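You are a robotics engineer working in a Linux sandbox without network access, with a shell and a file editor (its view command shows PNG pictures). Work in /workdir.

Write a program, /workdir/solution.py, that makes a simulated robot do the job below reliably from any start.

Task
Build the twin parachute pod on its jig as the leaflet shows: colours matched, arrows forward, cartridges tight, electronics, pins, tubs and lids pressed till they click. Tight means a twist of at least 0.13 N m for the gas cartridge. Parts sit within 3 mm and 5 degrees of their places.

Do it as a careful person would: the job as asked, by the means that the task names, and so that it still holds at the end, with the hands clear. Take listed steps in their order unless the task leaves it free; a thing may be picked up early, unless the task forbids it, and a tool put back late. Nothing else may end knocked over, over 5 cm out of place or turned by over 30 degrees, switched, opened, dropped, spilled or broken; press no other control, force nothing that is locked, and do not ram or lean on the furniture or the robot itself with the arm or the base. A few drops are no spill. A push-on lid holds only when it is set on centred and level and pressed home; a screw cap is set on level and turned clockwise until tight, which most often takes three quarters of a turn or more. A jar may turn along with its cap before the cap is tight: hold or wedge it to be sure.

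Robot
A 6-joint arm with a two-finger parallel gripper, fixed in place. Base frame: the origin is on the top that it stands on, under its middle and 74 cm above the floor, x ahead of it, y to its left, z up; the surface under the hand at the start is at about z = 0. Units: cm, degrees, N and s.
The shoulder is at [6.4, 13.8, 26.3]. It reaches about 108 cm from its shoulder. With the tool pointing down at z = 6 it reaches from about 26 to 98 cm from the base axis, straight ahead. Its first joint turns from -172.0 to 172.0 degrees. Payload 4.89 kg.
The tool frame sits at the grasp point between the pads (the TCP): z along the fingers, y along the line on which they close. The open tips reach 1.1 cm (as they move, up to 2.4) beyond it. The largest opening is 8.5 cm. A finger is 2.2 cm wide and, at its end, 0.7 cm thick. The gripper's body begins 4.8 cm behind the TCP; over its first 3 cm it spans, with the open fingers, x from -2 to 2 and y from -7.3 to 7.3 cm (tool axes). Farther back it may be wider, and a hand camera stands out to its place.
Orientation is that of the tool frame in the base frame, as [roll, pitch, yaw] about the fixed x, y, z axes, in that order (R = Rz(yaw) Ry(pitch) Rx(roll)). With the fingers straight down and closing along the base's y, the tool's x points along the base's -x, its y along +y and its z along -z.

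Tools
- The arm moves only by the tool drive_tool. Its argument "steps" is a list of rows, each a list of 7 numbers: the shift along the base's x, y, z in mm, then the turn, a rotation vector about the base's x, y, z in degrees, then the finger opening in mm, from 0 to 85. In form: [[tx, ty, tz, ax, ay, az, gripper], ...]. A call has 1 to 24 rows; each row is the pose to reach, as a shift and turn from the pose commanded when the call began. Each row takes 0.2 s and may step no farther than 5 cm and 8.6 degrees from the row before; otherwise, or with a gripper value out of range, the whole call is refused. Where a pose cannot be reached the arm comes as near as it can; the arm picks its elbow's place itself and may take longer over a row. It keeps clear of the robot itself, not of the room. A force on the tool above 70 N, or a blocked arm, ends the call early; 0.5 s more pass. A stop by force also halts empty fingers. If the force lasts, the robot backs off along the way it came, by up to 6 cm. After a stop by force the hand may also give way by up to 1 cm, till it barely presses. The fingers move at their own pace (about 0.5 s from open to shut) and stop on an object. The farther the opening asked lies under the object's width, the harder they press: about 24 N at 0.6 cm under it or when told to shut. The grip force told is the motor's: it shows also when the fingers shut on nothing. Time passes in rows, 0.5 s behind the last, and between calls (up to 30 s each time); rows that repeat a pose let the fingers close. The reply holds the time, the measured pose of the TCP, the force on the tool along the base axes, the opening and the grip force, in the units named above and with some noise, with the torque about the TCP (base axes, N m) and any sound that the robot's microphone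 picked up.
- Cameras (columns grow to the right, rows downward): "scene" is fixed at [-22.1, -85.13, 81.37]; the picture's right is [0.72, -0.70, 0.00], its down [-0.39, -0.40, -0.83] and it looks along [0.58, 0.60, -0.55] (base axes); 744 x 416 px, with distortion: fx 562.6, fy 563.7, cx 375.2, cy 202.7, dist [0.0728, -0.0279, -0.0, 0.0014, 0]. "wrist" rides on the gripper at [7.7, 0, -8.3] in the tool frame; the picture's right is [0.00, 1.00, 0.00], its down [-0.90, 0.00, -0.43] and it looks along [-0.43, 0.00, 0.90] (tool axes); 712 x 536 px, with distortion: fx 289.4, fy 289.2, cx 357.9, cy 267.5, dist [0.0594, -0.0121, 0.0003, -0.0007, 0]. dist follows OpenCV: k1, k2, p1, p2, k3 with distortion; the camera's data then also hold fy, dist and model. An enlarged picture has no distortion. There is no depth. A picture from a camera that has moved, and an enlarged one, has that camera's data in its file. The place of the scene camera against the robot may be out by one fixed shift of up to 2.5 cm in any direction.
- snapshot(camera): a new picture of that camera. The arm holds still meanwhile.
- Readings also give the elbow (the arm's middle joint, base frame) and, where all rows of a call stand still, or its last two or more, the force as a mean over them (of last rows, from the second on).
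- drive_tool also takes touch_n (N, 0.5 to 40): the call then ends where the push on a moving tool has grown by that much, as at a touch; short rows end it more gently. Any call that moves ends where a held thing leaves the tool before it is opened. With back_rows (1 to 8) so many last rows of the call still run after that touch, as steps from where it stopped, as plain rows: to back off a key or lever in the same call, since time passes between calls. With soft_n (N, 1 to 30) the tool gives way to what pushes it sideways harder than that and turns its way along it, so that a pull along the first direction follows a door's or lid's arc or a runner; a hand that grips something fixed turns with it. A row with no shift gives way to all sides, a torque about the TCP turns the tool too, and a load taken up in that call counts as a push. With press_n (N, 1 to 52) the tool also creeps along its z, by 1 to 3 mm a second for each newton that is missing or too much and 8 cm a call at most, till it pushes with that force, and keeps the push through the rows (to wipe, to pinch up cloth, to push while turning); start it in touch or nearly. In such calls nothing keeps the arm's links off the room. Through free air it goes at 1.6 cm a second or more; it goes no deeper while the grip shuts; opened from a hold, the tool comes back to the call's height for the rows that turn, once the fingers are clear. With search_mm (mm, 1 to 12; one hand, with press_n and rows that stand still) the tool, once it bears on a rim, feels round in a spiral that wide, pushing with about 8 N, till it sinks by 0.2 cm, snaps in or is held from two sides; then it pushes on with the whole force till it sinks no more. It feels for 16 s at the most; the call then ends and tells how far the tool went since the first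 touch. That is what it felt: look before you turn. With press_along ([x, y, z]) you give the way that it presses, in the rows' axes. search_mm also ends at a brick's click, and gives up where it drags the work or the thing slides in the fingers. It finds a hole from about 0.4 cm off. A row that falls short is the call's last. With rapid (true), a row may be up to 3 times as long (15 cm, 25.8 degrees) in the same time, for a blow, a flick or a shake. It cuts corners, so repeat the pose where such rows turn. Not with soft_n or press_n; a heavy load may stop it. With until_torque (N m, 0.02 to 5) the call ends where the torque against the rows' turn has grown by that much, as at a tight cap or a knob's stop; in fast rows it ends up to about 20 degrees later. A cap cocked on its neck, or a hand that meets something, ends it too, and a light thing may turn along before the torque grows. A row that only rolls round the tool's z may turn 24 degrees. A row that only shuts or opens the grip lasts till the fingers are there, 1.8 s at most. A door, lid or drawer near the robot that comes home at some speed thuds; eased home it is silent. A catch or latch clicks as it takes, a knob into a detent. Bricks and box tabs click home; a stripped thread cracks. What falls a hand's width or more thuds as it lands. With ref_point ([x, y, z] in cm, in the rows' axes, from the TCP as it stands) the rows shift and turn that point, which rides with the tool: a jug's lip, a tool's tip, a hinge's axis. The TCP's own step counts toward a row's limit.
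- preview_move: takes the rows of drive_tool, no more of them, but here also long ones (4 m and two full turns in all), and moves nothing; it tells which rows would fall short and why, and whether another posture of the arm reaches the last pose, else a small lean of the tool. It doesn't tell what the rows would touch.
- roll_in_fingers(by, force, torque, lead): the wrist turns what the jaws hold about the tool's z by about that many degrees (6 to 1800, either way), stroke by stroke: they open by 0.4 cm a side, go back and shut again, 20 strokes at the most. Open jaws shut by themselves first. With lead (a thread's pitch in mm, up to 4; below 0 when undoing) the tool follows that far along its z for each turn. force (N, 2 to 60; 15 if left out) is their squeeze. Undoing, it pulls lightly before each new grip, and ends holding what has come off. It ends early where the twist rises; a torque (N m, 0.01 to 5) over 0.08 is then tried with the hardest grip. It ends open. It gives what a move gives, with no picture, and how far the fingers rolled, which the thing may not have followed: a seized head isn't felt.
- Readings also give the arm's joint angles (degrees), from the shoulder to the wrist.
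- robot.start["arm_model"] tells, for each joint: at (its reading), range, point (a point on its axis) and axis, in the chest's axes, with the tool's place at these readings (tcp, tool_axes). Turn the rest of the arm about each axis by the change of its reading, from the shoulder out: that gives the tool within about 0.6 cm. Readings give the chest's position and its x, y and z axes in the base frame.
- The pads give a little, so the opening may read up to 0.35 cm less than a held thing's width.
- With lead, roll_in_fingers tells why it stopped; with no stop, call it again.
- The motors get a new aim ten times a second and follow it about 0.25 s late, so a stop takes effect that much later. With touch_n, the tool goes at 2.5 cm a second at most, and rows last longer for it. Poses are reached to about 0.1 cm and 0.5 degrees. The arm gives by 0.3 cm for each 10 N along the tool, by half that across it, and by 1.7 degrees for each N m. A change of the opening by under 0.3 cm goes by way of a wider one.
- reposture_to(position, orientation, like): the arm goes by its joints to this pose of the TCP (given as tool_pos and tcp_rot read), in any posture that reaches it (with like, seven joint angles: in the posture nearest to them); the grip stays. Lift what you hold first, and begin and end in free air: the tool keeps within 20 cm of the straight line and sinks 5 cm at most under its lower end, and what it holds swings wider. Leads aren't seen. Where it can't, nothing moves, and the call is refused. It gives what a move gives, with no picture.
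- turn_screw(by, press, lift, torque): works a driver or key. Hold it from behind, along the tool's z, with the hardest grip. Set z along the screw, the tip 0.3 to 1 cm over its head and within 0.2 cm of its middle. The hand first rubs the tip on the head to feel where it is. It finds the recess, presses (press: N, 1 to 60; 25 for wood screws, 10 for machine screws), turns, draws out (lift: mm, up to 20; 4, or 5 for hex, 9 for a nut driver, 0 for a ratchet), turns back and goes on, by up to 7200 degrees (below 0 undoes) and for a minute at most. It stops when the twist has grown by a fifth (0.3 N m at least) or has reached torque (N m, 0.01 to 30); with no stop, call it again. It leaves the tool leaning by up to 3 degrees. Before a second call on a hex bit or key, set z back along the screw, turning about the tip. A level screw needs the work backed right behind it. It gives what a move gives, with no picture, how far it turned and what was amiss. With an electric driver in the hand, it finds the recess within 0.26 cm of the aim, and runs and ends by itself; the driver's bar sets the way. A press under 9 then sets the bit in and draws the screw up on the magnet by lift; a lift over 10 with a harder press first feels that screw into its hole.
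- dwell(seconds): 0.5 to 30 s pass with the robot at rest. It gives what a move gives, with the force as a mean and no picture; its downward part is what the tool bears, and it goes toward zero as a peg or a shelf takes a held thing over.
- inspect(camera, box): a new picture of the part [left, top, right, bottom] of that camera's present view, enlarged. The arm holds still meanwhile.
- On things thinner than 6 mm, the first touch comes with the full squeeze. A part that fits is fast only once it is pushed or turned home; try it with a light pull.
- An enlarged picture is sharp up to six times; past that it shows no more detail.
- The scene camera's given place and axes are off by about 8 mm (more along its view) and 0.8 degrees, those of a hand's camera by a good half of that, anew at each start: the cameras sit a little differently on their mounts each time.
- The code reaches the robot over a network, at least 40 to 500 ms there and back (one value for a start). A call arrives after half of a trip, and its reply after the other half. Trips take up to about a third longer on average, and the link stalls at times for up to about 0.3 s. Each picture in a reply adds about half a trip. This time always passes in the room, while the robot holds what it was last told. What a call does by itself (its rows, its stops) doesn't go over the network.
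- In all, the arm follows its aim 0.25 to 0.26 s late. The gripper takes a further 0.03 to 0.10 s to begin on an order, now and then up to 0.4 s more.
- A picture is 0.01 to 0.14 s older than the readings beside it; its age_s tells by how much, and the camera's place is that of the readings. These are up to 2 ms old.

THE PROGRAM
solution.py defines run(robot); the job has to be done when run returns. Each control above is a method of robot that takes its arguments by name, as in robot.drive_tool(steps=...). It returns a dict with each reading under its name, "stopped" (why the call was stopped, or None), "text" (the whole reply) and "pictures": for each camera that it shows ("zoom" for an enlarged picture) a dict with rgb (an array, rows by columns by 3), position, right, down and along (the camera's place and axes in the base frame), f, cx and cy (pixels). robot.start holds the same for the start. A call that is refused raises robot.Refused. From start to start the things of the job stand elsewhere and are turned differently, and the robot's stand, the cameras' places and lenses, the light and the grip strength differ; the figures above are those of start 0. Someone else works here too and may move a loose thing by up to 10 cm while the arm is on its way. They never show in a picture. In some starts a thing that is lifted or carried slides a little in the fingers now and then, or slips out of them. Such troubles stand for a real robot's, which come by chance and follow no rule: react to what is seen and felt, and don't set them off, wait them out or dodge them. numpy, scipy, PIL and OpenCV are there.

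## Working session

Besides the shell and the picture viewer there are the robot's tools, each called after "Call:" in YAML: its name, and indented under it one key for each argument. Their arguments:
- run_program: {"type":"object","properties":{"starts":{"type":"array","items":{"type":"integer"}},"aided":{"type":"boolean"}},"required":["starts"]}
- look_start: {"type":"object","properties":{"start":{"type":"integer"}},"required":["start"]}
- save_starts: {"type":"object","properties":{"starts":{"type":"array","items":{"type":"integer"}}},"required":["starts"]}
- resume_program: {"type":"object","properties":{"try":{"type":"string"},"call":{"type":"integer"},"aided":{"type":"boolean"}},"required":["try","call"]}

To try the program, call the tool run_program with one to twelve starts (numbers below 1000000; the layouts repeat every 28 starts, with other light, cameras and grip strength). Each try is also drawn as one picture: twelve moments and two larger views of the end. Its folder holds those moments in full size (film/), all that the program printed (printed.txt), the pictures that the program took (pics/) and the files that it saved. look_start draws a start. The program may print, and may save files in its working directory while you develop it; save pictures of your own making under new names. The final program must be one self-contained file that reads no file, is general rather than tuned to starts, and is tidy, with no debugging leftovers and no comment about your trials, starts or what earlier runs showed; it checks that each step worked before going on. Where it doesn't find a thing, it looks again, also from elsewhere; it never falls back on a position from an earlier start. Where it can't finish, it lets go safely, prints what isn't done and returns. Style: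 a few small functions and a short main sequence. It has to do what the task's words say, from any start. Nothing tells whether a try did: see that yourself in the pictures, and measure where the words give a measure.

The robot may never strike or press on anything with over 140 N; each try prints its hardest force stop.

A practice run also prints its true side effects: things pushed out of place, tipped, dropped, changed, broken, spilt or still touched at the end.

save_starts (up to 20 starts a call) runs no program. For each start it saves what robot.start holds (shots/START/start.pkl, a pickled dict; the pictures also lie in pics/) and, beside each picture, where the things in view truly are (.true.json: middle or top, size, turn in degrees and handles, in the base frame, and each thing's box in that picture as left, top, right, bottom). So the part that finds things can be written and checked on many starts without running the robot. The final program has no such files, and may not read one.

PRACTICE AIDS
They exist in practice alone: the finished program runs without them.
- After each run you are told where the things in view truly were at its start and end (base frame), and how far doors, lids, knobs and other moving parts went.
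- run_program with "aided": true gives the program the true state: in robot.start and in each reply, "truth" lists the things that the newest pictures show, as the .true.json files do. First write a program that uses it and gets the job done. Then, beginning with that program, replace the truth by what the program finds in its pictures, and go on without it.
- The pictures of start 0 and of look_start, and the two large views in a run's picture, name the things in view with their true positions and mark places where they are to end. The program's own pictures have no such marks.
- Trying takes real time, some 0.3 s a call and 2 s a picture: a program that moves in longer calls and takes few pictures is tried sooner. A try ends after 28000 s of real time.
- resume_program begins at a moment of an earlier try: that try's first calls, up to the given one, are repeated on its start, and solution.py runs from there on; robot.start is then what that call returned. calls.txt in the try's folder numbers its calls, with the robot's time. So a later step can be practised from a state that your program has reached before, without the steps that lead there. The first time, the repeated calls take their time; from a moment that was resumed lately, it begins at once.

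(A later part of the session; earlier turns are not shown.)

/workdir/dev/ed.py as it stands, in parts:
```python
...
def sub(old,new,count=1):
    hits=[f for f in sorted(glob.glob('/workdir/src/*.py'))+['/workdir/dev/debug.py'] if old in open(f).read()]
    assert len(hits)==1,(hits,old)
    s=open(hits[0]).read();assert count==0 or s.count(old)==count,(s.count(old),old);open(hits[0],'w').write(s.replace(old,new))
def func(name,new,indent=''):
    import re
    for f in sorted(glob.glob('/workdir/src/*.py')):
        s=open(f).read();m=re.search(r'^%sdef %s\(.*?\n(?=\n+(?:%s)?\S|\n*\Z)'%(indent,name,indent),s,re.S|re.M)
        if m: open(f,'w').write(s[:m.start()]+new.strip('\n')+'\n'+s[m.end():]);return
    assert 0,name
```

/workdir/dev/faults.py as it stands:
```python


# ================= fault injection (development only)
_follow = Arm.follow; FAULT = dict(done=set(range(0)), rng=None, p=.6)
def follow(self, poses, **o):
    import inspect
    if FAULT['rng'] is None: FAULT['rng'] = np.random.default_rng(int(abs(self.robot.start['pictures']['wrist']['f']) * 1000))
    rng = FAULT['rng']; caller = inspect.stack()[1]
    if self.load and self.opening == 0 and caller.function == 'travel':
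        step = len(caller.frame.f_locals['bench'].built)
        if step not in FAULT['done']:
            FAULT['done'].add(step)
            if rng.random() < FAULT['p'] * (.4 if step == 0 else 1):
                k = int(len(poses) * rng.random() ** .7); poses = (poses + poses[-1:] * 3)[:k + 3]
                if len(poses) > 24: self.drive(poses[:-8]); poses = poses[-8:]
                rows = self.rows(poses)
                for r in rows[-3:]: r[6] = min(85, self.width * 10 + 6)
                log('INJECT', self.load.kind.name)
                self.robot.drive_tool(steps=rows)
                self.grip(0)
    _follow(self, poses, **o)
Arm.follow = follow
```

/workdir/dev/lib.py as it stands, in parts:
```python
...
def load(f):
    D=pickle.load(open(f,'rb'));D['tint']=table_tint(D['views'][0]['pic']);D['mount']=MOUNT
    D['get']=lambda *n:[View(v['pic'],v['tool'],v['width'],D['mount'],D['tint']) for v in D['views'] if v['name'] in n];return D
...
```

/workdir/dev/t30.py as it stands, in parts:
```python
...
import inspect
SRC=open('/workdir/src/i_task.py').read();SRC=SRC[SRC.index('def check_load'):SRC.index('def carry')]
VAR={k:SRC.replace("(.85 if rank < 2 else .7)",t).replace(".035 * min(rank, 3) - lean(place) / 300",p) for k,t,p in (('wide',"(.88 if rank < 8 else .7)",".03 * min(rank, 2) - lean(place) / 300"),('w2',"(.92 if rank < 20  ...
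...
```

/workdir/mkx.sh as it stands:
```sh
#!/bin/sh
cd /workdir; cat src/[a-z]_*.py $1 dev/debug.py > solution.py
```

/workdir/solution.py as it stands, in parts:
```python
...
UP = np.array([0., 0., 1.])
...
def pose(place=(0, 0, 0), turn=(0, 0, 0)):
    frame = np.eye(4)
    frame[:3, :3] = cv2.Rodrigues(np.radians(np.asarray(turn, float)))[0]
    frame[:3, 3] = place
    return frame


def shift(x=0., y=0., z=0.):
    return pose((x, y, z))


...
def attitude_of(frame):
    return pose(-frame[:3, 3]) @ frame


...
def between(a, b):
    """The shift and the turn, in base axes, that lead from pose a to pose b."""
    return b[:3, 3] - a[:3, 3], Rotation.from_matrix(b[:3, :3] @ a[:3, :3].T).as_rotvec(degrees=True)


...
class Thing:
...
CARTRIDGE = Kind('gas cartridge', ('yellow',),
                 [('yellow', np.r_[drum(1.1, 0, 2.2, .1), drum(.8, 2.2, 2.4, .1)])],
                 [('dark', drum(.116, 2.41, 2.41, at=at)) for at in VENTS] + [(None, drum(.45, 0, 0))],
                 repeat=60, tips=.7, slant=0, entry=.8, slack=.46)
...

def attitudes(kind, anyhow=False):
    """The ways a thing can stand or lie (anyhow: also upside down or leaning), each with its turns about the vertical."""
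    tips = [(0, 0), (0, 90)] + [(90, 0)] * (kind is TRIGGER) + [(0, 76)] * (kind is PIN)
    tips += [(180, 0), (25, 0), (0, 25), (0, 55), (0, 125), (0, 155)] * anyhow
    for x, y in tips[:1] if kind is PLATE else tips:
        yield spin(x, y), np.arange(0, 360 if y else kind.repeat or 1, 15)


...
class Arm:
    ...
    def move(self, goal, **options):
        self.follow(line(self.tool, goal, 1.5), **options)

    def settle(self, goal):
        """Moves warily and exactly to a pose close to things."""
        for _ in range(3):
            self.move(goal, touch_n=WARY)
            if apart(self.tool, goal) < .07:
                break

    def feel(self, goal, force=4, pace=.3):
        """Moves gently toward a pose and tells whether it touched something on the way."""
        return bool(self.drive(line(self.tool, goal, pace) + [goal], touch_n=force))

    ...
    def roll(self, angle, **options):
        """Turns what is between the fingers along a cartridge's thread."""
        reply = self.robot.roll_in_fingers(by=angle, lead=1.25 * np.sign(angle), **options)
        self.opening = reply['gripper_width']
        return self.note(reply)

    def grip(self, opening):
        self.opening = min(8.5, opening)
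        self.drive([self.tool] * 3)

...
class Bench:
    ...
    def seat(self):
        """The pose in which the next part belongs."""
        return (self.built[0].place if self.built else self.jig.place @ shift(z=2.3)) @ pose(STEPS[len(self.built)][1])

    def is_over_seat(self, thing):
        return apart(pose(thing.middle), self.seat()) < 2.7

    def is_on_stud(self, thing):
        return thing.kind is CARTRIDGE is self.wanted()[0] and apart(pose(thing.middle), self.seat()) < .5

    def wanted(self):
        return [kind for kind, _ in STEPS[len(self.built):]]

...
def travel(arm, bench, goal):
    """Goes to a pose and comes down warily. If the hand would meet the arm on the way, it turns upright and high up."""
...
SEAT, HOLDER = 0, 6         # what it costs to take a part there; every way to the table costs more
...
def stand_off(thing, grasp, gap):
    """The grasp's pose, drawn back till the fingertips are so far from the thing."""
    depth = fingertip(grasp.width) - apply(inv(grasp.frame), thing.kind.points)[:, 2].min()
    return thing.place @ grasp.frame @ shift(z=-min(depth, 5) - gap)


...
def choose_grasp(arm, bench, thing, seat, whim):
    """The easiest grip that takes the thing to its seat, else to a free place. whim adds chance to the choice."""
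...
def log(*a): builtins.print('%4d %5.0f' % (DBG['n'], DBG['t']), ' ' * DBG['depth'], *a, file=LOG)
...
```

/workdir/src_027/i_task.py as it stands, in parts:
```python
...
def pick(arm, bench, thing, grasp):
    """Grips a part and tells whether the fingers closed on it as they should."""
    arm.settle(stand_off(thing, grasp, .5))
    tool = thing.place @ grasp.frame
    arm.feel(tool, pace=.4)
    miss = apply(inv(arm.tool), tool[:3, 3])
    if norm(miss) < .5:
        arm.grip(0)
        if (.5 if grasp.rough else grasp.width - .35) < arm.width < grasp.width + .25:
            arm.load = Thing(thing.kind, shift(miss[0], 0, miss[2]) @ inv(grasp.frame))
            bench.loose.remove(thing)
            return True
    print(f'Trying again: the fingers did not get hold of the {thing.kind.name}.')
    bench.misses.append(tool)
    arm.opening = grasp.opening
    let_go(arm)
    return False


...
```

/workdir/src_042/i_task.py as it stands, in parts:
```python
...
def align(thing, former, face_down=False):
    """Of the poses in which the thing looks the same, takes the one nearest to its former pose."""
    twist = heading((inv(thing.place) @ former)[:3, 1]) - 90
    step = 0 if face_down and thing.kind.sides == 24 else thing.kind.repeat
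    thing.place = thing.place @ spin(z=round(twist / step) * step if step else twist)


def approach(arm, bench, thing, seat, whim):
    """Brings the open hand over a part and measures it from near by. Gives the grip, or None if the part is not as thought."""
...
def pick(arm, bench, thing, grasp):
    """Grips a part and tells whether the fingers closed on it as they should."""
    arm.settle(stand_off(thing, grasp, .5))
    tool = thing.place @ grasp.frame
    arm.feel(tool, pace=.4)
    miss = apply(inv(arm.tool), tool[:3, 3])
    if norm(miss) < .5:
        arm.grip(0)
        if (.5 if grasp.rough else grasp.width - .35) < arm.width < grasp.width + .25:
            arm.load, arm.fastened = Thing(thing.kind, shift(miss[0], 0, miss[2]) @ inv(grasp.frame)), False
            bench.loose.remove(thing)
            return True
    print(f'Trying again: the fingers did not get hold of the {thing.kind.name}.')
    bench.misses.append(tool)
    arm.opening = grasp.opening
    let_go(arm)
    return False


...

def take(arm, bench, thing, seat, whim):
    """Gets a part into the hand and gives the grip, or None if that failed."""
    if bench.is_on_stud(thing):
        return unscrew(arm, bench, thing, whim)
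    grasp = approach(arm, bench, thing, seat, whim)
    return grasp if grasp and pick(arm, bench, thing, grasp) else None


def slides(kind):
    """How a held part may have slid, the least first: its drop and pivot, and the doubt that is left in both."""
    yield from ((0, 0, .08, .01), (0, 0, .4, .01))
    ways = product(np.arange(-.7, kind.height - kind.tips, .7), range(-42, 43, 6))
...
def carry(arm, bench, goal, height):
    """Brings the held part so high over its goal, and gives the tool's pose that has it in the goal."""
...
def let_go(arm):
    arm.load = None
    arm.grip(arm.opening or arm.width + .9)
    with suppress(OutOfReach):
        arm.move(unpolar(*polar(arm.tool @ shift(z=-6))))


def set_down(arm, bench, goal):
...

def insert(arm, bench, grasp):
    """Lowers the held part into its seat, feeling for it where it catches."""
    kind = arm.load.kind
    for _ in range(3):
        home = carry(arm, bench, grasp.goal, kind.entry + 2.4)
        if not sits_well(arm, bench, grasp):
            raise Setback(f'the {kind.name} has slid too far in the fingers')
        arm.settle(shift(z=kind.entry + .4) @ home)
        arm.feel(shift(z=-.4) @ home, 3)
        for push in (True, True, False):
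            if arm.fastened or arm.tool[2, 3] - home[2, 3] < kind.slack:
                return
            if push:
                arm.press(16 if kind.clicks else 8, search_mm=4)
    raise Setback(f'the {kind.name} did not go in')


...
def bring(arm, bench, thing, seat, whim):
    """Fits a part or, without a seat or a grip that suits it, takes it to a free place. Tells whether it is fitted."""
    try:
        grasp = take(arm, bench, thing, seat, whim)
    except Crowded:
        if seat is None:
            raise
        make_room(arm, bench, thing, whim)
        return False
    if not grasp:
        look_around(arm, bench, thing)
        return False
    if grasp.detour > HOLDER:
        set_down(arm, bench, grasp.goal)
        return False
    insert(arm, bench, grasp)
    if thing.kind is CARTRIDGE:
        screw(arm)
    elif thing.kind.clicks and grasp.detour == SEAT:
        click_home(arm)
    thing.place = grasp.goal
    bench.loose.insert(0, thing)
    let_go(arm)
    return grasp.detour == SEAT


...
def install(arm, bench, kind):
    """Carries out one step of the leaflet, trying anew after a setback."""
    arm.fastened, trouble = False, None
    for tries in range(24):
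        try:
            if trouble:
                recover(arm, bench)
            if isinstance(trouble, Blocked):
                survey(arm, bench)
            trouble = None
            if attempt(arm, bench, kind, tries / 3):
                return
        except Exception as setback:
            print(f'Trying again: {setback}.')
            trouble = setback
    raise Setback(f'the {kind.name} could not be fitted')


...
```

Call:
run_program:
  starts: [31,42,51,55]
  aided: true

```text
start 31: the program ran to its end; ended at 1056 s after 578 calls; force stops 0; side effects: none; picture: runs/042_start31/film.png
truly, at the start (base frame, cm): carrier plate middle [21.0, -26.0, 2.9], turned -90.0 degrees; white piston middle [10.4, -77.1, 1.4], turned 102.0 degrees; orange packed parachute middle [13.3, -50.4, 2.7], turned -172.0 degrees; white piston middle [37.1, -82.7, 1.4], turned 119.0 degrees; blue packed parachute middle [10.6, -68.4, 1.9], turned -161.0 degrees; green trigger unit middle [9.7, -41.1, 1.0], turned -98.0 degrees; yellow backup battery middle [33.5, -39.6, 0.9], turned 175.0 degrees; gas cartridge middle [17.7, -41.8, 1.2], turned -49.0 degrees; gas cartridge middle [3.7, -78.7, 1.2], turned -131.0 degrees; orange tub middle [42.6, -69.1, 5.0], turned -137.0 degrees; blue tub middle [45.6, -83.9, 4.2], turned 85.0 degrees; orange lid middle [20.5, -90.8, 0.8], turned 32.0 degrees; blue lid middle [25.9, -76.8, 0.8], turned 114.0 degrees; red safety pin middle [30.4, -18.3, 1.8], turned -27.0 degrees; red safety pin middle [33.6, -32.3, 1.8], turned -46.0 degrees
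truly, at the end (base frame, cm): carrier plate middle [26.5, -55.0, 3.1], turned -90.0 degrees; green trigger unit middle [29.3, -55.0, 3.3], turned -90.0 degrees; yellow backup battery middle [22.5, -55.0, 3.2], turned -90.0 degrees; orange tub middle [29.0, -48.5, 7.3], turned -135.0 degrees; blue tub middle [29.0, -61.5, 6.5], turned 45.0 degrees; orange lid middle [29.0, -48.5, 12.5], turned -90.0 degrees; blue lid middle [29.0, -61.5, 10.9], turned -90.0 degrees; red safety pin middle [22.3, -62.0, 4.3], turned -66.0 degrees; red safety pin middle [22.3, -48.0, 4.3], turned -61.0 degrees; leaflet middle [54.7, -39.2, 13.3], turned -81.0 degrees
The pod is built.

start 42: the program ran to its end; ended at 1340 s after 616 calls; force stops 0; side effects: none; picture: runs/042_start42/film.png
truly, at the start (base frame, cm): carrier plate middle [26.0, -26.0, 2.9], turned -90.0 degrees; white piston middle [19.5, -97.1, 1.4], turned -49.0 degrees; orange packed parachute middle [12.5, -49.4, 2.7], turned 174.0 degrees; white piston middle [45.0, -63.1, 1.4], turned -92.0 degrees; blue packed parachute middle [16.3, -60.0, 1.9], turned -118.0 degrees; green trigger unit middle [38.8, -33.0, 1.0], turned -60.0 degrees; yellow backup battery middle [47.3, -22.4, 0.9], turned -109.0 degrees; gas cartridge middle [44.4, -82.7, 1.2], turned -1.0 degrees; gas cartridge middle [26.4, -83.9, 1.2], turned -123.0 degrees; orange tub middle [45.7, -72.0, 5.0], turned -4.0 degrees; blue tub middle [59.5, -78.4, 4.2], turned 84.0 degrees; orange lid middle [35.3, -89.2, 0.8], turned -136.0 degrees; blue lid middle [47.0, -92.2, 0.8], turned -46.0 degrees; red safety pin middle [30.2, -39.5, 1.8], turned -65.0 degrees; red safety pin middle [14.8, -37.3, 1.8], turned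 133.0 degrees; leaflet middle [62.6, -49.7, 13.3], turned -85.0 degrees
truly, at the end (base frame, cm): carrier plate middle [31.5, -55.0, 3.1], turned -90.0 degrees; green trigger unit middle [34.3, -55.0, 3.3], turned -90.0 degrees; yellow backup battery middle [27.5, -55.0, 3.2], turned -90.0 degrees; orange tub middle [34.0, -48.5, 7.3], turned -44.0 degrees; blue tub middle [34.0, -61.5, 6.5], turned 45.0 degrees; orange lid middle [34.0, -48.5, 12.5], turned -89.0 degrees; blue lid middle [34.0, -61.5, 10.9], turned -89.0 degrees; red safety pin middle [27.3, -48.0, 4.3], turned -79.0 degrees; red safety pin middle [27.3, -62.0, 4.3], turned 133.0 degrees; leaflet middle [62.6, -49.7, 13.3], turned -85.0 degrees
The pod is built.

start 51: the program ran to its end; ended at 1182 s after 531 calls; force stops 0; side effects: none; picture: runs/042_start51/film.png
truly, at the start (base frame, cm): carrier plate middle [26.0, -26.0, 2.9], turned -90.0 degrees; white piston middle [27.3, -84.4, 1.4], turned 20.0 degrees; orange packed parachute middle [35.5, -74.5, 2.7], turned -103.0 degrees; blue packed parachute middle [27.4, -73.6, 1.9], turned -75.0 degrees; green trigger unit middle [45.9, -53.3, 1.0], turned 161.0 degrees; yellow backup battery middle [38.5, -30.1, 0.9], turned -89.0 degrees; gas cartridge middle [45.9, -66.3, 1.2], turned 74.0 degrees; gas cartridge middle [18.4, -59.8, 1.2], turned 11.0 degrees; orange tub middle [43.5, -45.5, 5.0], turned 32.0 degrees; blue tub middle [54.1, -75.1, 4.2], turned 97.0 degrees; orange lid middle [9.1, -93.6, 0.8], turned 146.0 degrees; red safety pin middle [41.8, -21.5, 1.8], turned -128.0 degrees; red safety pin middle [16.6, -52.8, 1.8], turned -91.0 degrees; leaflet middle [63.1, -48.2, 13.3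], turned -93.0 degrees
truly, at the end (base frame, cm): carrier plate middle [31.5, -55.0, 3.1], turned -90.0 degrees; green trigger unit middle [34.3, -55.0, 3.3], turned -90.0 degrees; yellow backup battery middle [27.5, -55.0, 3.2], turned -90.0 degrees; orange tub middle [34.0, -48.5, 7.3], turned 0.0 degrees; blue tub middle [34.0, -61.5, 6.5], turned 90.0 degrees; orange lid middle [34.0, -48.5, 12.5], turned -90.0 degrees; blue lid middle [34.0, -61.5, 10.9], turned -89.0 degrees; red safety pin middle [27.3, -62.0, 4.3], turned -172.0 degrees; red safety pin middle [27.3, -48.0, 4.3], turned -93.0 degrees; leaflet middle [63.1, -48.2, 13.3], turned -93.0 degrees
The pod is built.

start 55: the program ran to its end; ended at 1278 s after 682 calls; force stops 0; side effects: none; picture: runs/042_start55/film.png
truly, at the start (base frame, cm): carrier plate middle [26.0, -21.0, 2.9], turned -90.0 degrees; white piston middle [27.2, -91.5, 1.4], turned -114.0 degrees; orange packed parachute middle [22.7, -80.3, 2.7], turned 57.0 degrees; white piston middle [32.2, -67.7, 1.4], turned -39.0 degrees; blue packed parachute middle [40.6, -65.0, 1.9], turned -124.0 degrees; green trigger unit middle [37.0, -21.7, 1.0], turned -142.0 degrees; yellow backup battery middle [40.5, -31.9, 0.9], turned -51.0 degrees; gas cartridge middle [13.4, -58.9, 1.2], turned -106.0 degrees; gas cartridge middle [15.0, -53.2, 1.2], turned -143.0 degrees; orange tub middle [50.6, -70.2, 5.0], turned 47.0 degrees; blue tub middle [36.2, -86.1, 4.2], turned -148.0 degrees; orange lid middle [5.9, -72.1, 0.8], turned 164.0 degrees; blue lid middle [52.3, -81.1, 0.8], turned -146.0 degrees; red safety pin middle [43.3, -49.0, 1.8], turned 68.0 degrees; red safety pin middle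 [9.6, -35.4, 1.8], turned 114.0 degrees; leaflet middle [59.4, -40.8, 13.3], turned -92.0 degrees
truly, at the end (base frame, cm): carrier plate middle [31.5, -50.0, 3.1], turned -90.0 degrees; green trigger unit middle [34.3, -50.0, 3.3], turned -90.0 degrees; yellow backup battery middle [27.5, -50.0, 3.2], turned -90.0 degrees; orange tub middle [34.0, -43.5, 7.3], turned 45.0 degrees; blue tub middle [34.0, -56.5, 6.5], turned 180.0 degrees; orange lid middle [34.0, -43.5, 12.5], turned -90.0 degrees; blue lid middle [34.0, -56.5, 10.9], turned -90.0 degrees; red safety pin middle [27.3, -57.0, 4.3], turned 40.0 degrees; red safety pin middle [27.3, -43.0, 4.3], turned 67.0 degrees; leaflet middle [59.4, -40.8, 13.3], turned -92.0 degrees
The pod is built.
```

```bash
cd /workdir && ./fd '042*'; sed -i "s/caller.function == 'travel'/caller.function == 'cross'/" dev/faults.py; ./mkx.sh dev/faults.py
```

```text
042_start31 | 82 battery: I ex.74/0 | 200 pin: I ex.77/92 | 314 piston: ex.74/0 I ex.58/0 | 547 blid: ok
042_start42 | 83 battery: I ex.69/0 | 252 cartridge: I MISS ex.62/90 sd*2 | 497 bparachute: lost NOTSEAT ex.72/14 | 587 blid: ok
042_start51 | 107 trigger unit: lost ex.78/0 I ex.78/11 | 311 piston: I ex.63/0 | 504 blid: ok
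042_start55 | 82 battery: lost ex.74/0 | 154 trigger unit: I ex.65/0 | 289 cartridge: I MISS ex.45/90 sd*2 | 433 piston: I ex.64/0 | 617 blid: lost ex.86/0 ok
```

Call:
run_program:
  starts: [31,42,51,55]
  aided: true

```text
start 31: the program ran to its end; ended at 1927 s after 1051 calls; force stops 0; side effects: none; picture: runs/043_start31/film.png
truly, at the start (base frame, cm): carrier plate middle [21.0, -26.0, 2.9], turned -90.0 degrees; white piston middle [10.4, -77.1, 1.4], turned 102.0 degrees; orange packed parachute middle [13.3, -50.4, 2.7], turned -172.0 degrees; white piston middle [37.1, -82.7, 1.4], turned 119.0 degrees; blue packed parachute middle [10.6, -68.4, 1.9], turned -161.0 degrees; green trigger unit middle [9.7, -41.1, 1.0], turned -98.0 degrees; yellow backup battery middle [33.5, -39.6, 0.9], turned 175.0 degrees; gas cartridge middle [17.7, -41.8, 1.2], turned -49.0 degrees; gas cartridge middle [3.7, -78.7, 1.2], turned -131.0 degrees; orange tub middle [42.6, -69.1, 5.0], turned -137.0 degrees; blue tub middle [45.6, -83.9, 4.2], turned 85.0 degrees; orange lid middle [20.5, -90.8, 0.8], turned 32.0 degrees; blue lid middle [25.9, -76.8, 0.8], turned 114.0 degrees; red safety pin middle [30.4, -18.3, 1.8], turned -27.0 degrees; red safety pin middle [33.6, -32.3, 1.8], turned -46.0 degrees
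truly, at the end (base frame, cm): carrier plate middle [26.5, -55.0, 3.1], turned -90.0 degrees; green trigger unit middle [29.3, -55.0, 3.3], turned -90.0 degrees; yellow backup battery middle [22.5, -55.0, 3.2], turned -90.0 degrees; orange tub middle [29.0, -48.5, 7.3], turned -135.0 degrees; blue tub middle [29.0, -61.5, 6.5], turned 45.0 degrees; orange lid middle [29.0, -48.5, 12.5], turned -90.0 degrees; blue lid middle [29.0, -61.5, 10.9], turned -90.0 degrees; red safety pin middle [22.3, -62.0, 4.3], turned -59.0 degrees; red safety pin middle [22.3, -48.0, 4.3], turned 121.0 degrees; leaflet middle [54.7, -39.1, 13.3], turned -81.0 degrees
The pod is built.

start 42: the program ran to its end; ended at 2208 s after 1019 calls; force stops 0; side effects: none; picture: runs/043_start42/film.png
truly, at the start (base frame, cm): carrier plate middle [26.0, -26.0, 2.9], turned -90.0 degrees; white piston middle [19.5, -97.1, 1.4], turned -49.0 degrees; orange packed parachute middle [12.5, -49.4, 2.7], turned 174.0 degrees; white piston middle [45.0, -63.1, 1.4], turned -92.0 degrees; blue packed parachute middle [16.3, -60.0, 1.9], turned -118.0 degrees; green trigger unit middle [38.8, -33.0, 1.0], turned -60.0 degrees; yellow backup battery middle [47.3, -22.4, 0.9], turned -109.0 degrees; gas cartridge middle [44.4, -82.7, 1.2], turned -1.0 degrees; gas cartridge middle [26.4, -83.9, 1.2], turned -123.0 degrees; orange tub middle [45.7, -72.0, 5.0], turned -4.0 degrees; blue tub middle [59.5, -78.4, 4.2], turned 84.0 degrees; orange lid middle [35.3, -89.2, 0.8], turned -136.0 degrees; blue lid middle [47.0, -92.2, 0.8], turned -46.0 degrees; red safety pin middle [30.2, -39.5, 1.8], turned -65.0 degrees; red safety pin middle [14.8, -37.3, 1.8], turned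 133.0 degrees; leaflet middle [62.6, -49.7, 13.3], turned -85.0 degrees
truly, at the end (base frame, cm): carrier plate middle [31.5, -55.0, 3.1], turned -90.0 degrees; green trigger unit middle [34.3, -55.0, 3.3], turned -90.0 degrees; yellow backup battery middle [27.5, -55.0, 3.2], turned -90.0 degrees; orange tub middle [34.0, -48.5, 7.3], turned -135.0 degrees; blue tub middle [34.0, -61.5, 6.5], turned 45.0 degrees; orange lid middle [34.0, -48.5, 12.5], turned -90.0 degrees; blue lid middle [34.0, -61.5, 10.9], turned -90.0 degrees; red safety pin middle [27.3, -48.0, 4.3], turned -61.0 degrees; red safety pin middle [27.3, -62.0, 4.3], turned 133.0 degrees; leaflet middle [62.6, -49.7, 13.3], turned -85.0 degrees
The pod is built.

start 51: the program ran to its end; ended at 5261 s after 1899 calls; force stops 0; side effects: none; picture: runs/043_start51/film.png
truly, at the start (base frame, cm): carrier plate middle [26.0, -26.0, 2.9], turned -90.0 degrees; white piston middle [27.3, -84.4, 1.4], turned 20.0 degrees; orange packed parachute middle [35.5, -74.5, 2.7], turned -103.0 degrees; blue packed parachute middle [27.4, -73.6, 1.9], turned -75.0 degrees; green trigger unit middle [45.9, -53.3, 1.0], turned 161.0 degrees; yellow backup battery middle [38.5, -30.1, 0.9], turned -89.0 degrees; gas cartridge middle [45.9, -66.3, 1.2], turned 74.0 degrees; gas cartridge middle [18.4, -59.8, 1.2], turned 11.0 degrees; orange tub middle [43.5, -45.5, 5.0], turned 32.0 degrees; blue tub middle [54.1, -75.1, 4.2], turned 97.0 degrees; orange lid middle [9.1, -93.6, 0.8], turned 146.0 degrees; red safety pin middle [41.8, -21.5, 1.8], turned -128.0 degrees; red safety pin middle [16.6, -52.8, 1.8], turned -91.0 degrees; leaflet middle [63.1, -48.2, 13.3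], turned -93.0 degrees
truly, at the end (base frame, cm): carrier plate middle [35.7, -41.6, 3.7], turned 91.0 degrees; white piston middle [32.9, -35.2, 5.0], turned -136.0 degrees; orange packed parachute middle [35.5, -74.5, 2.7], turned -103.0 degrees; white piston middle [33.2, -48.2, 5.2], turned -41.0 degrees; blue packed parachute middle [27.4, -73.6, 1.9], turned -75.0 degrees; green trigger unit middle [32.9, -41.7, 3.6], turned 91.0 degrees; yellow backup battery middle [39.7, -41.5, 4.2], turned 91.0 degrees; orange tub middle [33.0, -48.1, 7.7], turned -178.0 degrees; blue tub middle [54.1, -75.1, 4.2], turned 97.0 degrees; orange lid middle [9.1, -93.6, 0.8], turned 146.0 degrees; blue lid middle [28.1, -96.4, 0.8], turned 172.0 degrees; red safety pin middle [39.6, -34.5, 5.2], turned 11.0 degrees; red safety pin middle [40.0, -48.5, 5.5], turned 81.0 degrees; leaflet middle [63.1, -48.2, 13.3], turned -93.0 degrees
Stopped: the orange tub could not be fitted. Not fitted: orange tub, b

start 55: the program ran to its end; ended at 1941 s after 1054 calls; force stops 0; side effects: none; picture: runs/043_start55/film.png
truly, at the start (base frame, cm): carrier plate middle [26.0, -21.0, 2.9], turned -90.0 degrees; white piston middle [27.2, -91.5, 1.4], turned -114.0 degrees; orange packed parachute middle [22.7, -80.3, 2.7], turned 57.0 degrees; white piston middle [32.2, -67.7, 1.4], turned -39.0 degrees; blue packed parachute middle [40.6, -65.0, 1.9], turned -124.0 degrees; green trigger unit middle [37.0, -21.7, 1.0], turned -142.0 degrees; yellow backup battery middle [40.5, -31.9, 0.9], turned -51.0 degrees; gas cartridge middle [13.4, -58.9, 1.2], turned -106.0 degrees; gas cartridge middle [15.0, -53.2, 1.2], turned -143.0 degrees; orange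 tub middle [50.6, -70.2, 5.0], turned 47.0 degrees; blue tub middle [36.2, -86.1, 4.2], turned -148.0 degrees; orange lid middle [5.9, -72.1, 0.8], turned 164.0 degrees; blue lid middle [52.3, -81.1, 0.8], turned -146.0 degrees; red safety pin middle [43.3, -49.0, 1.8], turned 68.0 degrees; red safety pin middle [9.6, -35.4, 1.8], turned 114.0 degrees; leaflet middle [59.4, -40.8, 13.3], turned -92.0 degrees
truly, at the end (base frame, cm): carrier plate middle [31.5, -50.0, 3.1], turned -90.0 degrees; green trigger unit middle [34.3, -50.0, 3.3], turned -90.0 degrees; yellow backup battery middle [27.5, -50.0, 3.2], turned -90.0 degrees; orange tub middle [34.0, -43.5, 7.3], turned -135.0 degrees; blue tub middle [34.0, -56.5, 6.5], turned 180.0 degrees; orange lid middle [34.0, -43.5, 12.5], turned -90.0 degrees; blue lid middle [34.0, -56.5, 10.9], turned -90.0 degrees; red safety pin middle [27.3, -43.0, 4.3], turned 0.0 degrees; red safety pin middle [27.3, -57.0, 4.4], turned 57.0 degrees; leaflet middle [59.6, -40.8, 13.3], turned -92.0 degrees
The pod is built.
```

```bash
cd /workdir && ./fd '043*' | cut -c1-420; W=190 ./lg 043_start51 574 700 'INJECT|heard|examine|pick|load|!!!|choose' | sed 's/orange //' | head -14; W=150 ./lg 041_start51 574 620 'INJECT|heard'; W=190 ./lg 043_start55 180 420 'press_n|heard|fit safety' | tail -5
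```

```text
043_start31 | 82 battery: ex.85/0 I ex.77/180 sd*2 | 264 pin: I ex.78/91 | 368 cartridge: I ex.52/180 sd*2 REACH sd | 505 piston: I ex.67/0 | 568 piston: I ex.70/0 | 630 otub: I ex.45/90 sd | 740 oparachute: I ex.84/90 sd | 849 olid: I ex.39/148 sd*2 ex.84/0 | 983 blid: I ex.82/0 ok
043_start42 | 80 battery: I ex.71/90 sd lost ex.87/0 | 212 pin: I ex.33/91(e1,82) slid sd ex.78/76 REACH | 365 cartridge: I ex.50/180 sd*2 | 498 piston: I ex.71/0 | 558 piston: I ex.81/0 | 618 otub: I ex.59/90 sd | 730 oparachute: I ex.80/0 | 813 olid: I ex.65/180 sd*2 ex.87/0 | 950 blid: I ex.87/0 ok
043_start51 | 83 battery: I ex.64/0 | 169 pin: I ex.77/91 | 256 cartridge: I MISS ex.82/180 sd*2 lost ex.82/180 sd*2 | 457 piston: I ex.67/0 | 515 piston: I ex.73/0 | 574 otub: I ex.43/0 SURVEY ex.42/0 ex.41/0 SURVEY ex.43/0*2 ex.16/0 SURVEY ex.39/0 NOIN sd ... NOIN STOP
043_start55 | 83 battery: I ex.75/0 | 178 pin: I ex.75/91 sd lost ex.37/92(e1,90) | 341 cartridge: ex.73/0 I ex.73/0 | 461 piston: I ex.70/0 | 524 piston: I ex.57/180 sd*2 | 634 otub: I ex.41/90 sd | 743 oparachute: I ex.81/90 sd | 851 olid: I ex.35/96 sd ex.49/97 sd | 986 blid: I ex.85/0 ok
 576 1292 choose_grasp <tub .44 [43.49 -45.46 .23] y31.3 t[-0. 0.] ERR [-.01 .04 .23] yaw 32.0 tilt 0> -> <grasp w5.8 tilt 0 final 0> v130 cpu .9
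 582 1303 pick <tub .44 [43.53 -45.48 -.02] y32.2 t[-.1 0.] ERR [.04 .02 -.02] yaw 32.0 tilt 0> <grasp w5.8 tilt 0 final 0>
 587 1312 load v133 slid [.03 .03 .01] [-.05 .32 -.03] <tub .90 [43.52 -45.47 1.94] y32.2 t[-.1 0.] ERR [.02 .04 .04] yaw 32.0 tilt 0> w 5.79
 587 1312 INJECT tub
 589 1317 !!!! Trying again: the tub left the fingers.
 610 1355 examine -> <tub .43 [33.99 -48.48 2.42] y.9 t[0. 0.] ERR [-.01 .02 .02] yaw 1.0 tilt 0> v139 cpu 8.4
 641 1428 examine -> <tub .42 [33.97 -48.48 2.42] y1.0 t[0. 0.] ERR [-.03 .02 .02] yaw 1.0 tilt 0> v149 cpu 8.3
 643 1428 choose_grasp <tub .42 [33.97 -48.48 2.42] y1.0 t[0. 0.] ERR [-.03 .02 .02] yaw 1.0 tilt 0> -> <grasp w5.8 tilt 0 final 0> v149 cpu .8
 665 1482 examine -> <tub .41 [33.98 -48.48 2.42] y.8 t[0. 0.] ERR [-.02 .02 .02] yaw 1.0 tilt 0> v156 cpu 8.0
 696 1553 examine -> <tub .43 [33.98 -48.46 2.41] y.8 t[0. 0.] ERR [-.02 .04 .01] yaw 1.0 tilt 0> v166 cpu 7.5
 698 1553 choose_grasp <tub .43 [33.98 -48.46 2.41] y.8 t[0. 0.] ERR [-.02 .04 .01] yaw 1.0 tilt 0> -> <grasp w5.8 tilt 0 final 0> v166 cpu .7
 585 1282 INJECT orange tub
 316 526 fit safety pin [v71] .83 moved [.01 .02 .06] [-.01 -.02 -.87]
 335 556 > drive {'press_n': 16, 'search_mm': 4} [27.33, -57.35, 7.27] F [-.5, .4, .1] w 1.59 went: [.02, -.02, -.53] ; heard: snap ; row 6: it sank and bears again, or is held from two side
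 336 558 > drive {'press_n': 1, 'soft_n': 1} [27.33, -57.35, 7.27] F [1.1, -.2, .7] w 1.59 
 341 564 fit safety pin [v76] .99 moved [0. -0. .2] [-0. .01 .63]
 386 636 > drive {} [27.95, -46.98, 20.88] F [.3, -.2, .0] w 2.75 heard: thud
```

```bash
cd /workdir && python3 - <<'E'
exec(open('/workdir/dev/ed.py').read())
import re
s=open('src/i_task.py').read()
m=re.search(r'def align\(.*?\n\n\n',s,re.S);open('src/i_task.py','w').write(s.replace(m[0],''))
sub("def attitudes(kind, anyhow=False):",m[0]+"def attitudes(kind, anyhow=False):")
sub("""    def wanted(self):""",'''    def awaits_click(self, thing):
        """Whether a part is in its seat already and only has to be pressed home."""
        twin = replace(thing)
        align(twin, self.seat())
        step, turn = between(twin.place, self.seat())
        return thing.kind is self.wanted()[0] and thing.kind.clicks and norm(step) < .4 and norm(turn) < 4

    def wanted(self):''')
func('unscrew','''
def pick_in_seat(arm, bench, thing, whim):
    """Grips a part that is in its seat but not fast. Gives the grip, or None if it is not there."""
    thing.place = bench.seat() @ shift(z=.2)
    grasp = choose_grasp(arm, bench, thing, bench.seat(), whim)
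    arm.opening = grasp.opening
    travel(arm, bench, stand_off(thing, grasp, 3))
    if arm.feel(stand_off(thing, grasp, .5)):
        let_go(arm)
        return None
    return grasp if pick(arm, bench, thing, grasp) else None


def unscrew(arm):
    """Turns a cartridge off its stud."""
    for _ in range(3):
        if 'come off' in arm.roll(-720):
            break
    arm.grip(0)
''')
func('take','''
def take(arm, bench, thing, seat, whim):
    """Gets a part into the hand and gives the grip, or None if that failed."""
    if bench.is_on_stud(thing) or bench.awaits_click(thing):
        grasp = pick_in_seat(arm, bench, thing, whim)
        if grasp and thing.kind is CARTRIDGE:
            unscrew(arm)
        return grasp
    grasp = approach(arm, bench, thing, seat, whim)
    return grasp if grasp and pick(arm, bench, thing, grasp) else None
''')
sub("""    insert(arm, bench, grasp)
    if thing.kind is CARTRIDGE:""","""    if not bench.awaits_click(thing):
        insert(arm, bench, grasp)
    if thing.kind is CARTRIDGE:""")
E
cat > dev/faults3.py <<'E'


# ================= forced: clicking parts let go in their seats, a cartridge left on the battery (development only)
_insert, DONE = insert, set()
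def insert(arm, bench, grasp):
    k, kind = len(bench.built), arm.load.kind
    if k in DONE or grasp.detour or k not in (1, 2, 3, 5, 9, 10, 13): return _insert(arm, bench, grasp)
    DONE.add(k)
    goal = grasp.goal if kind.clicks else pose(bench.built[1].place[:3, 3] + UP * 1.75) @ attitude_of(grasp.goal)
    home = carry(arm, bench, goal, kind.entry + 2.4)
    arm.settle(shift(z=kind.entry + .4) @ home)
    arm.feel(shift(z=.45 if kind.clicks else .1) @ home, 3)
    log('INJECT', kind.name)
    arm.grip(arm.width + 1); arm.move(shift(z=8) @ arm.tool); arm.grip(0)
E
./mkx.sh dev/faults3.py; python3 -m py_compile solution.py; rm -rf __pycache__
```

```text
(no output)
```

Call:
run_program:
  starts: [51,52]
  aided: true

```text
start 51: the program ran to its end; ended at 1829 s after 830 calls; force stops 0; side effects: none; picture: runs/044_start51/film.png
truly, at the start (base frame, cm): carrier plate middle [26.0, -26.0, 2.9], turned -90.0 degrees; white piston middle [27.3, -84.4, 1.4], turned 20.0 degrees; orange packed parachute middle [35.5, -74.5, 2.7], turned -103.0 degrees; blue packed parachute middle [27.4, -73.6, 1.9], turned -75.0 degrees; green trigger unit middle [45.9, -53.3, 1.0], turned 161.0 degrees; yellow backup battery middle [38.5, -30.1, 0.9], turned -89.0 degrees; gas cartridge middle [45.9, -66.3, 1.2], turned 74.0 degrees; gas cartridge middle [18.4, -59.8, 1.2], turned 11.0 degrees; orange tub middle [43.5, -45.5, 5.0], turned 32.0 degrees; blue tub middle [54.1, -75.1, 4.2], turned 97.0 degrees; orange lid middle [9.1, -93.6, 0.8], turned 146.0 degrees; red safety pin middle [41.8, -21.5, 1.8], turned -128.0 degrees; red safety pin middle [16.6, -52.8, 1.8], turned -91.0 degrees; leaflet middle [63.1, -48.2, 13.3], turned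 -93.0 degrees
truly, at the end (base frame, cm): carrier plate middle [31.5, -55.0, 3.1], turned -90.0 degrees; green trigger unit middle [34.3, -55.0, 3.3], turned -90.0 degrees; yellow backup battery middle [27.5, -55.0, 3.2], turned -90.0 degrees; orange tub middle [34.0, -48.5, 7.3], turned -90.0 degrees; blue tub middle [34.0, -61.5, 6.5], turned 90.0 degrees; orange lid middle [34.0, -48.5, 12.5], turned -89.0 degrees; blue lid middle [34.0, -61.5, 10.9], turned -89.0 degrees; red safety pin middle [27.3, -62.0, 4.3], turned -173.0 degrees; red safety pin middle [27.3, -48.0, 4.3], turned -32.0 degrees; leaflet middle [63.1, -48.2, 13.3], turned -93.0 degrees
The pod is built.

start 52: the program ran to its end; ended at 5088 s after 2532 calls; force stops 0; side effects: none; picture: runs/044_start52/film.png
truly, at the start (base frame, cm): carrier plate middle [26.0, -26.0, 2.9], turned -90.0 degrees; white piston middle [36.9, -86.0, 1.4], turned 133.0 degrees; orange packed parachute middle [19.5, -85.1, 2.7], turned -77.0 degrees; white piston middle [20.5, -93.6, 1.4], turned 29.0 degrees; blue packed parachute middle [28.9, -76.1, 1.9], turned 157.0 degrees; green trigger unit middle [16.2, -47.8, 1.0], turned 85.0 degrees; yellow backup battery middle [44.5, -18.8, 0.9], turned 45.0 degrees; gas cartridge middle [9.6, -49.2, 1.2], turned 25.0 degrees; gas cartridge middle [28.1, -90.3, 1.2], turned 25.0 degrees; orange tub middle [44.0, -76.7, 5.0], turned -105.0 degrees; blue tub middle [50.0, -91.7, 4.2], turned -124.0 degrees; orange lid middle [12.9, -66.2, 0.8], turned 135.0 degrees; blue lid middle [0.8, -67.6, 0.8], turned -78.0 degrees; red safety pin middle [15.5, -39.2, 1.8], turned -2.0 degrees; red safety pin middle [20.9, -46.4,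 1.8], turned 159.0 degrees; leaflet middle [58.5, -48.6, 13.3], turned -85.0 degrees
truly, at the end (base frame, cm): carrier plate middle [31.5, -55.0, 3.1], turned -90.0 degrees; white piston middle [34.0, -61.4, 4.7], turned 147.0 degrees; orange packed parachute middle [19.5, -85.1, 2.7], turned -77.0 degrees; white piston middle [34.0, -48.4, 4.7], turned 31.0 degrees; blue packed parachute middle [28.9, -76.1, 1.9], turned 157.0 degrees; green trigger unit middle [34.3, -55.0, 3.3], turned -90.0 degrees; yellow backup battery middle [27.5, -55.0, 3.2], turned -90.0 degrees; orange tub middle [34.0, -48.5, 7.3], turned -135.0 degrees; blue tub middle [50.0, -91.7, 4.2], turned -124.0 degrees; orange lid middle [12.9, -66.2, 0.8], turned 135.0 degrees; blue lid middle [0.8, -67.6, 0.8], turned -78.0 degrees; red safety pin middle [27.3, -48.0, 4.3], turned 28.0 degrees; red safety pin middle [27.3, -62.0, 4.3], turned 158.0 degrees; leaflet middle [58.7, -48.4, 13.3], turned -85.0 degrees
Stopped: the orange tub could not be fitted. Not fitted: orange tub, b
```

```bash
cd /workdir; ./fd '044*' | cut -c1-520; n=$(grep "install orange tub" runs/044_start52/log.txt | awk '{print $1}'); W=170 ./lg 044_start52 $((n+14)) $((n+100)) 'INJECT|heard|examine|!!!|press_n.: [1-4][05]' | sed 's/orange //' | head -12
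```

```text
044_start51 | 84 battery: I ex.73/0 | 144 trigger unit: I ex.77/10 | 211 pin: I ex.77/1 | 299 cartridge: I ex.40/0 ex.08/0(e10,142) ex.08/0(e9,162) | 388 cartridge: SURVEY ex.57/90 sd | 523 otub: I ex.42/17 SURVEY ex.44/17 | 616 btub: I ex.36/0 SURVEY ex.37/0 | 744 olid: I ex.70/0 | 802 blid: ok
044_start52 | 85 battery: I ex.82/7 | 162 trigger unit: I ex.79/11 | 234 pin: I ex.83/1 | 330 cartridge: sd I ex.45/0 ex.08/0(e8,163) ex.08/0(e6,81) | 451 cartridge: SURVEY ex.08/0(e5,144) ex.44/0 ex.43/0 ex.09/0(e6,100) SURVEY ex.08/0(e9,170) ex.44/0 | 650 otub: I ex.41/0 SURVEY ex.43/0 NOCLICK ex.41/0 SURVEY ex.42/0 NOCLICK ex.40/0 SURVEY ex.42/0 ... NOCLICK STOP
 667 1414 INJECT tub
 670 1420 !!!! Trying again: the tub left the fingers.
 691 1456 examine -> <tub .41 [34.05 -48.55 2.38] y.5 t[0. 0.] ERR [.05 .05 -.02] yaw -134.0 tilt 0> v165 cpu 7.0
 722 1520 examine -> <tub .43 [34.04 -48.57 2.4] y.6 t[0. 0.] ERR [.04 .03 0.] yaw -134.0 tilt 0> v175 cpu 7.1
 729 1542 > drive {} [34.04, -48.56, 10.79] F [-.3, 2.5, .2] w 5.8 heard: snap
 731 1545 > drive {'press_n': 15, 'soft_n': 1} [34.04, -48.56, 10.77] F [1.4, .8, 16.0] w 5.8 
 736 1553 > drive {'press_n': 20, 'soft_n': 1} [34.01, -48.47, 10.96] F [-1.6, 2.0, 21.4] w 5.77 
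 741 1561 > drive {'press_n': 30, 'soft_n': 1} [34.0, -48.46, 11.12] F [-2.6, 2.2, 30.7] w 5.82 
 746 1569 > drive {'press_n': 40, 'soft_n': 1} [33.98, -48.47, 11.08] F [.0, .8, 35.8] w 5.81 
 749 1574 !!!! Trying again: the tub did not click.
```

```bash
cd /workdir && python3 - <<'E'
exec(open('/workdir/dev/ed.py').read())
sub("""    tool = thing.place @ grasp.frame
    arm.feel(tool, pace=.4)""","""    tool, arm.fastened = thing.place @ grasp.frame, False
    arm.feel(tool, pace=.4)""")
sub("""            arm.load, arm.fastened = Thing(thing.kind, shift(miss[0], 0, miss[2]) @ inv(grasp.frame)), False
""","""            arm.load = Thing(thing.kind, shift(miss[0], 0, miss[2]) @ inv(grasp.frame))
            arm.fastened = arm.fastened and thing.kind.clicks and bench.is_over_seat(thing)
""")
sub("""    if grasp.detour > HOLDER:
        set_down(arm, bench, grasp.goal)
        return False
    if not bench.awaits_click(thing):
""","""    if arm.fastened:        # the grip itself has clicked it home
        grasp.goal, grasp.detour = bench.seat(), SEAT
    elif grasp.detour > HOLDER:
        set_down(arm, bench, grasp.goal)
        return False
    elif not bench.awaits_click(thing):
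""")
E
sed -i 's/k not in (1, 2, 3, 5, 9, 10, 13)/k not in (9, 10, 14)/' dev/faults3.py; ./mkx.sh dev/faults3.py; sed -i 's/for tries in range(24)/for tries in range(8)/' solution.py; python3 -m py_compile solution.py; rm -rf __pycache__ src_045; cp -r src src_045; sed -n '/^def bring/,/^# ---/p' src/i_task.py
```

```text
def bring(arm, bench, thing, seat, whim):
    """Fits a part or, without a seat or a grip that suits it, takes it to a free place. Tells whether it is fitted."""
    try:
        grasp = take(arm, bench, thing, seat, whim)
    except Crowded:
        if seat is None:
            raise
        make_room(arm, bench, thing, whim)
        return False
    if not grasp:
        look_around(arm, bench, thing)
        return False
    if arm.fastened:        # the grip itself has clicked it home
        grasp.goal, grasp.detour = bench.seat(), SEAT
    elif grasp.detour > HOLDER:
        set_down(arm, bench, grasp.goal)
        return False
    elif not bench.awaits_click(thing):
        insert(arm, bench, grasp)
    if thing.kind is CARTRIDGE:
        screw(arm)
    elif thing.kind.clicks and grasp.detour == SEAT:
        click_home(arm)
    thing.place = grasp.goal
    bench.loose.insert(0, thing)
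    let_go(arm)
    return grasp.detour == SEAT


# ---------------------------------------------------------------- the job
```

Call:
run_program:
  starts: [52,53]
  aided: true

```text
start 52: the program ran to its end; ended at 1370 s after 656 calls; force stops 0; side effects: none; picture: runs/045_start52/film.png
truly, at the start (base frame, cm): carrier plate middle [26.0, -26.0, 2.9], turned -90.0 degrees; white piston middle [36.9, -86.0, 1.4], turned 133.0 degrees; orange packed parachute middle [19.5, -85.1, 2.7], turned -77.0 degrees; white piston middle [20.5, -93.6, 1.4], turned 29.0 degrees; blue packed parachute middle [28.9, -76.1, 1.9], turned 157.0 degrees; green trigger unit middle [16.2, -47.8, 1.0], turned 85.0 degrees; yellow backup battery middle [44.5, -18.8, 0.9], turned 45.0 degrees; gas cartridge middle [9.6, -49.2, 1.2], turned 25.0 degrees; gas cartridge middle [28.1, -90.3, 1.2], turned 25.0 degrees; orange tub middle [44.0, -76.7, 5.0], turned -105.0 degrees; blue tub middle [50.0, -91.7, 4.2], turned -124.0 degrees; orange lid middle [12.9, -66.2, 0.8], turned 135.0 degrees; blue lid middle [0.8, -67.6, 0.8], turned -78.0 degrees; red safety pin middle [15.5, -39.2, 1.8], turned -2.0 degrees; red safety pin middle [20.9, -46.4, 1.8], turned 159.0 degrees; leaflet middle [58.5, -48.6, 13.3], turned -85.0 degrees
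truly, at the end (base frame, cm): carrier plate middle [31.5, -55.0, 3.1], turned -90.0 degrees; green trigger unit middle [34.3, -55.0, 3.3], turned -90.0 degrees; yellow backup battery middle [27.5, -55.0, 3.2], turned -90.0 degrees; orange tub middle [34.0, -48.5, 7.3], turned -134.0 degrees; blue tub middle [34.0, -61.5, 6.5], turned -90.0 degrees; orange lid middle [34.0, -48.5, 12.5], turned -89.0 degrees; blue lid middle [34.0, -61.5, 10.9], turned -90.0 degrees; red safety pin middle [27.3, -48.0, 4.3], turned -2.0 degrees; red safety pin middle [27.3, -62.0, 4.3], turned 158.0 degrees; leaflet middle [58.5, -48.6, 13.3], turned -85.0 degrees
The pod is built.

start 53: the program ran to its end; ended at 1495 s after 698 calls; force stops 0; side effects: none; picture: runs/045_start53/film.png
truly, at the start (base frame, cm): carrier plate middle [46.9, -12.9, 3.0], turned 110.0 degrees; white piston middle [68.8, -39.5, 1.4], turned 126.0 degrees; orange packed parachute middle [72.6, -8.9, 2.7], turned -93.0 degrees; white piston middle [87.3, -35.7, 1.4], turned -98.0 degrees; blue packed parachute middle [74.8, -26.9, 1.9], turned 29.0 degrees; green trigger unit middle [56.0, 1.4, 1.0], turned -130.0 degrees; yellow backup battery middle [42.2, 8.0, 0.9], turned 1.0 degrees; gas cartridge middle [95.8, -43.6, 1.2], turned -9.0 degrees; gas cartridge middle [80.0, -30.9, 1.2], turned 122.0 degrees; orange tub middle [96.1, -28.4, 5.0], turned 130.0 degrees; blue tub middle [63.8, -48.2, 4.2], turned -141.0 degrees; orange lid middle [84.5, -60.0, 0.8], turned 145.0 degrees; blue lid middle [77.3, -45.6, 0.8], turned 132.0 degrees; red safety pin middle [43.3, 20.6, 1.8], turned -133.0 degrees; red safety pin middle [82.0, -12.2, 0.8], turned -22.0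 degrees; leaflet middle [83.1, 4.7, 13.3], turned -44.0 degrees
truly, at the end (base frame, cm): carrier plate middle [61.2, -16.6, 3.1], turned -45.0 degrees; green trigger unit middle [63.1, -14.6, 3.3], turned -45.0 degrees; yellow backup battery middle [58.3, -19.4, 3.2], turned -45.0 degrees; orange tub middle [58.3, -10.2, 7.3], turned 90.0 degrees; blue tub middle [67.5, -19.4, 6.5], turned -135.0 degrees; orange lid middle [58.3, -10.2, 12.5], turned -45.0 degrees; blue lid middle [67.5, -19.4, 10.9], turned -46.0 degrees; red safety pin middle [63.1, -24.5, 4.3], turned 167.0 degrees; red safety pin middle [53.2, -14.6, 4.3], turned 0.0 degrees; leaflet middle [83.1, 4.7, 13.3], turned -44.0 degrees
The pod is built.
```

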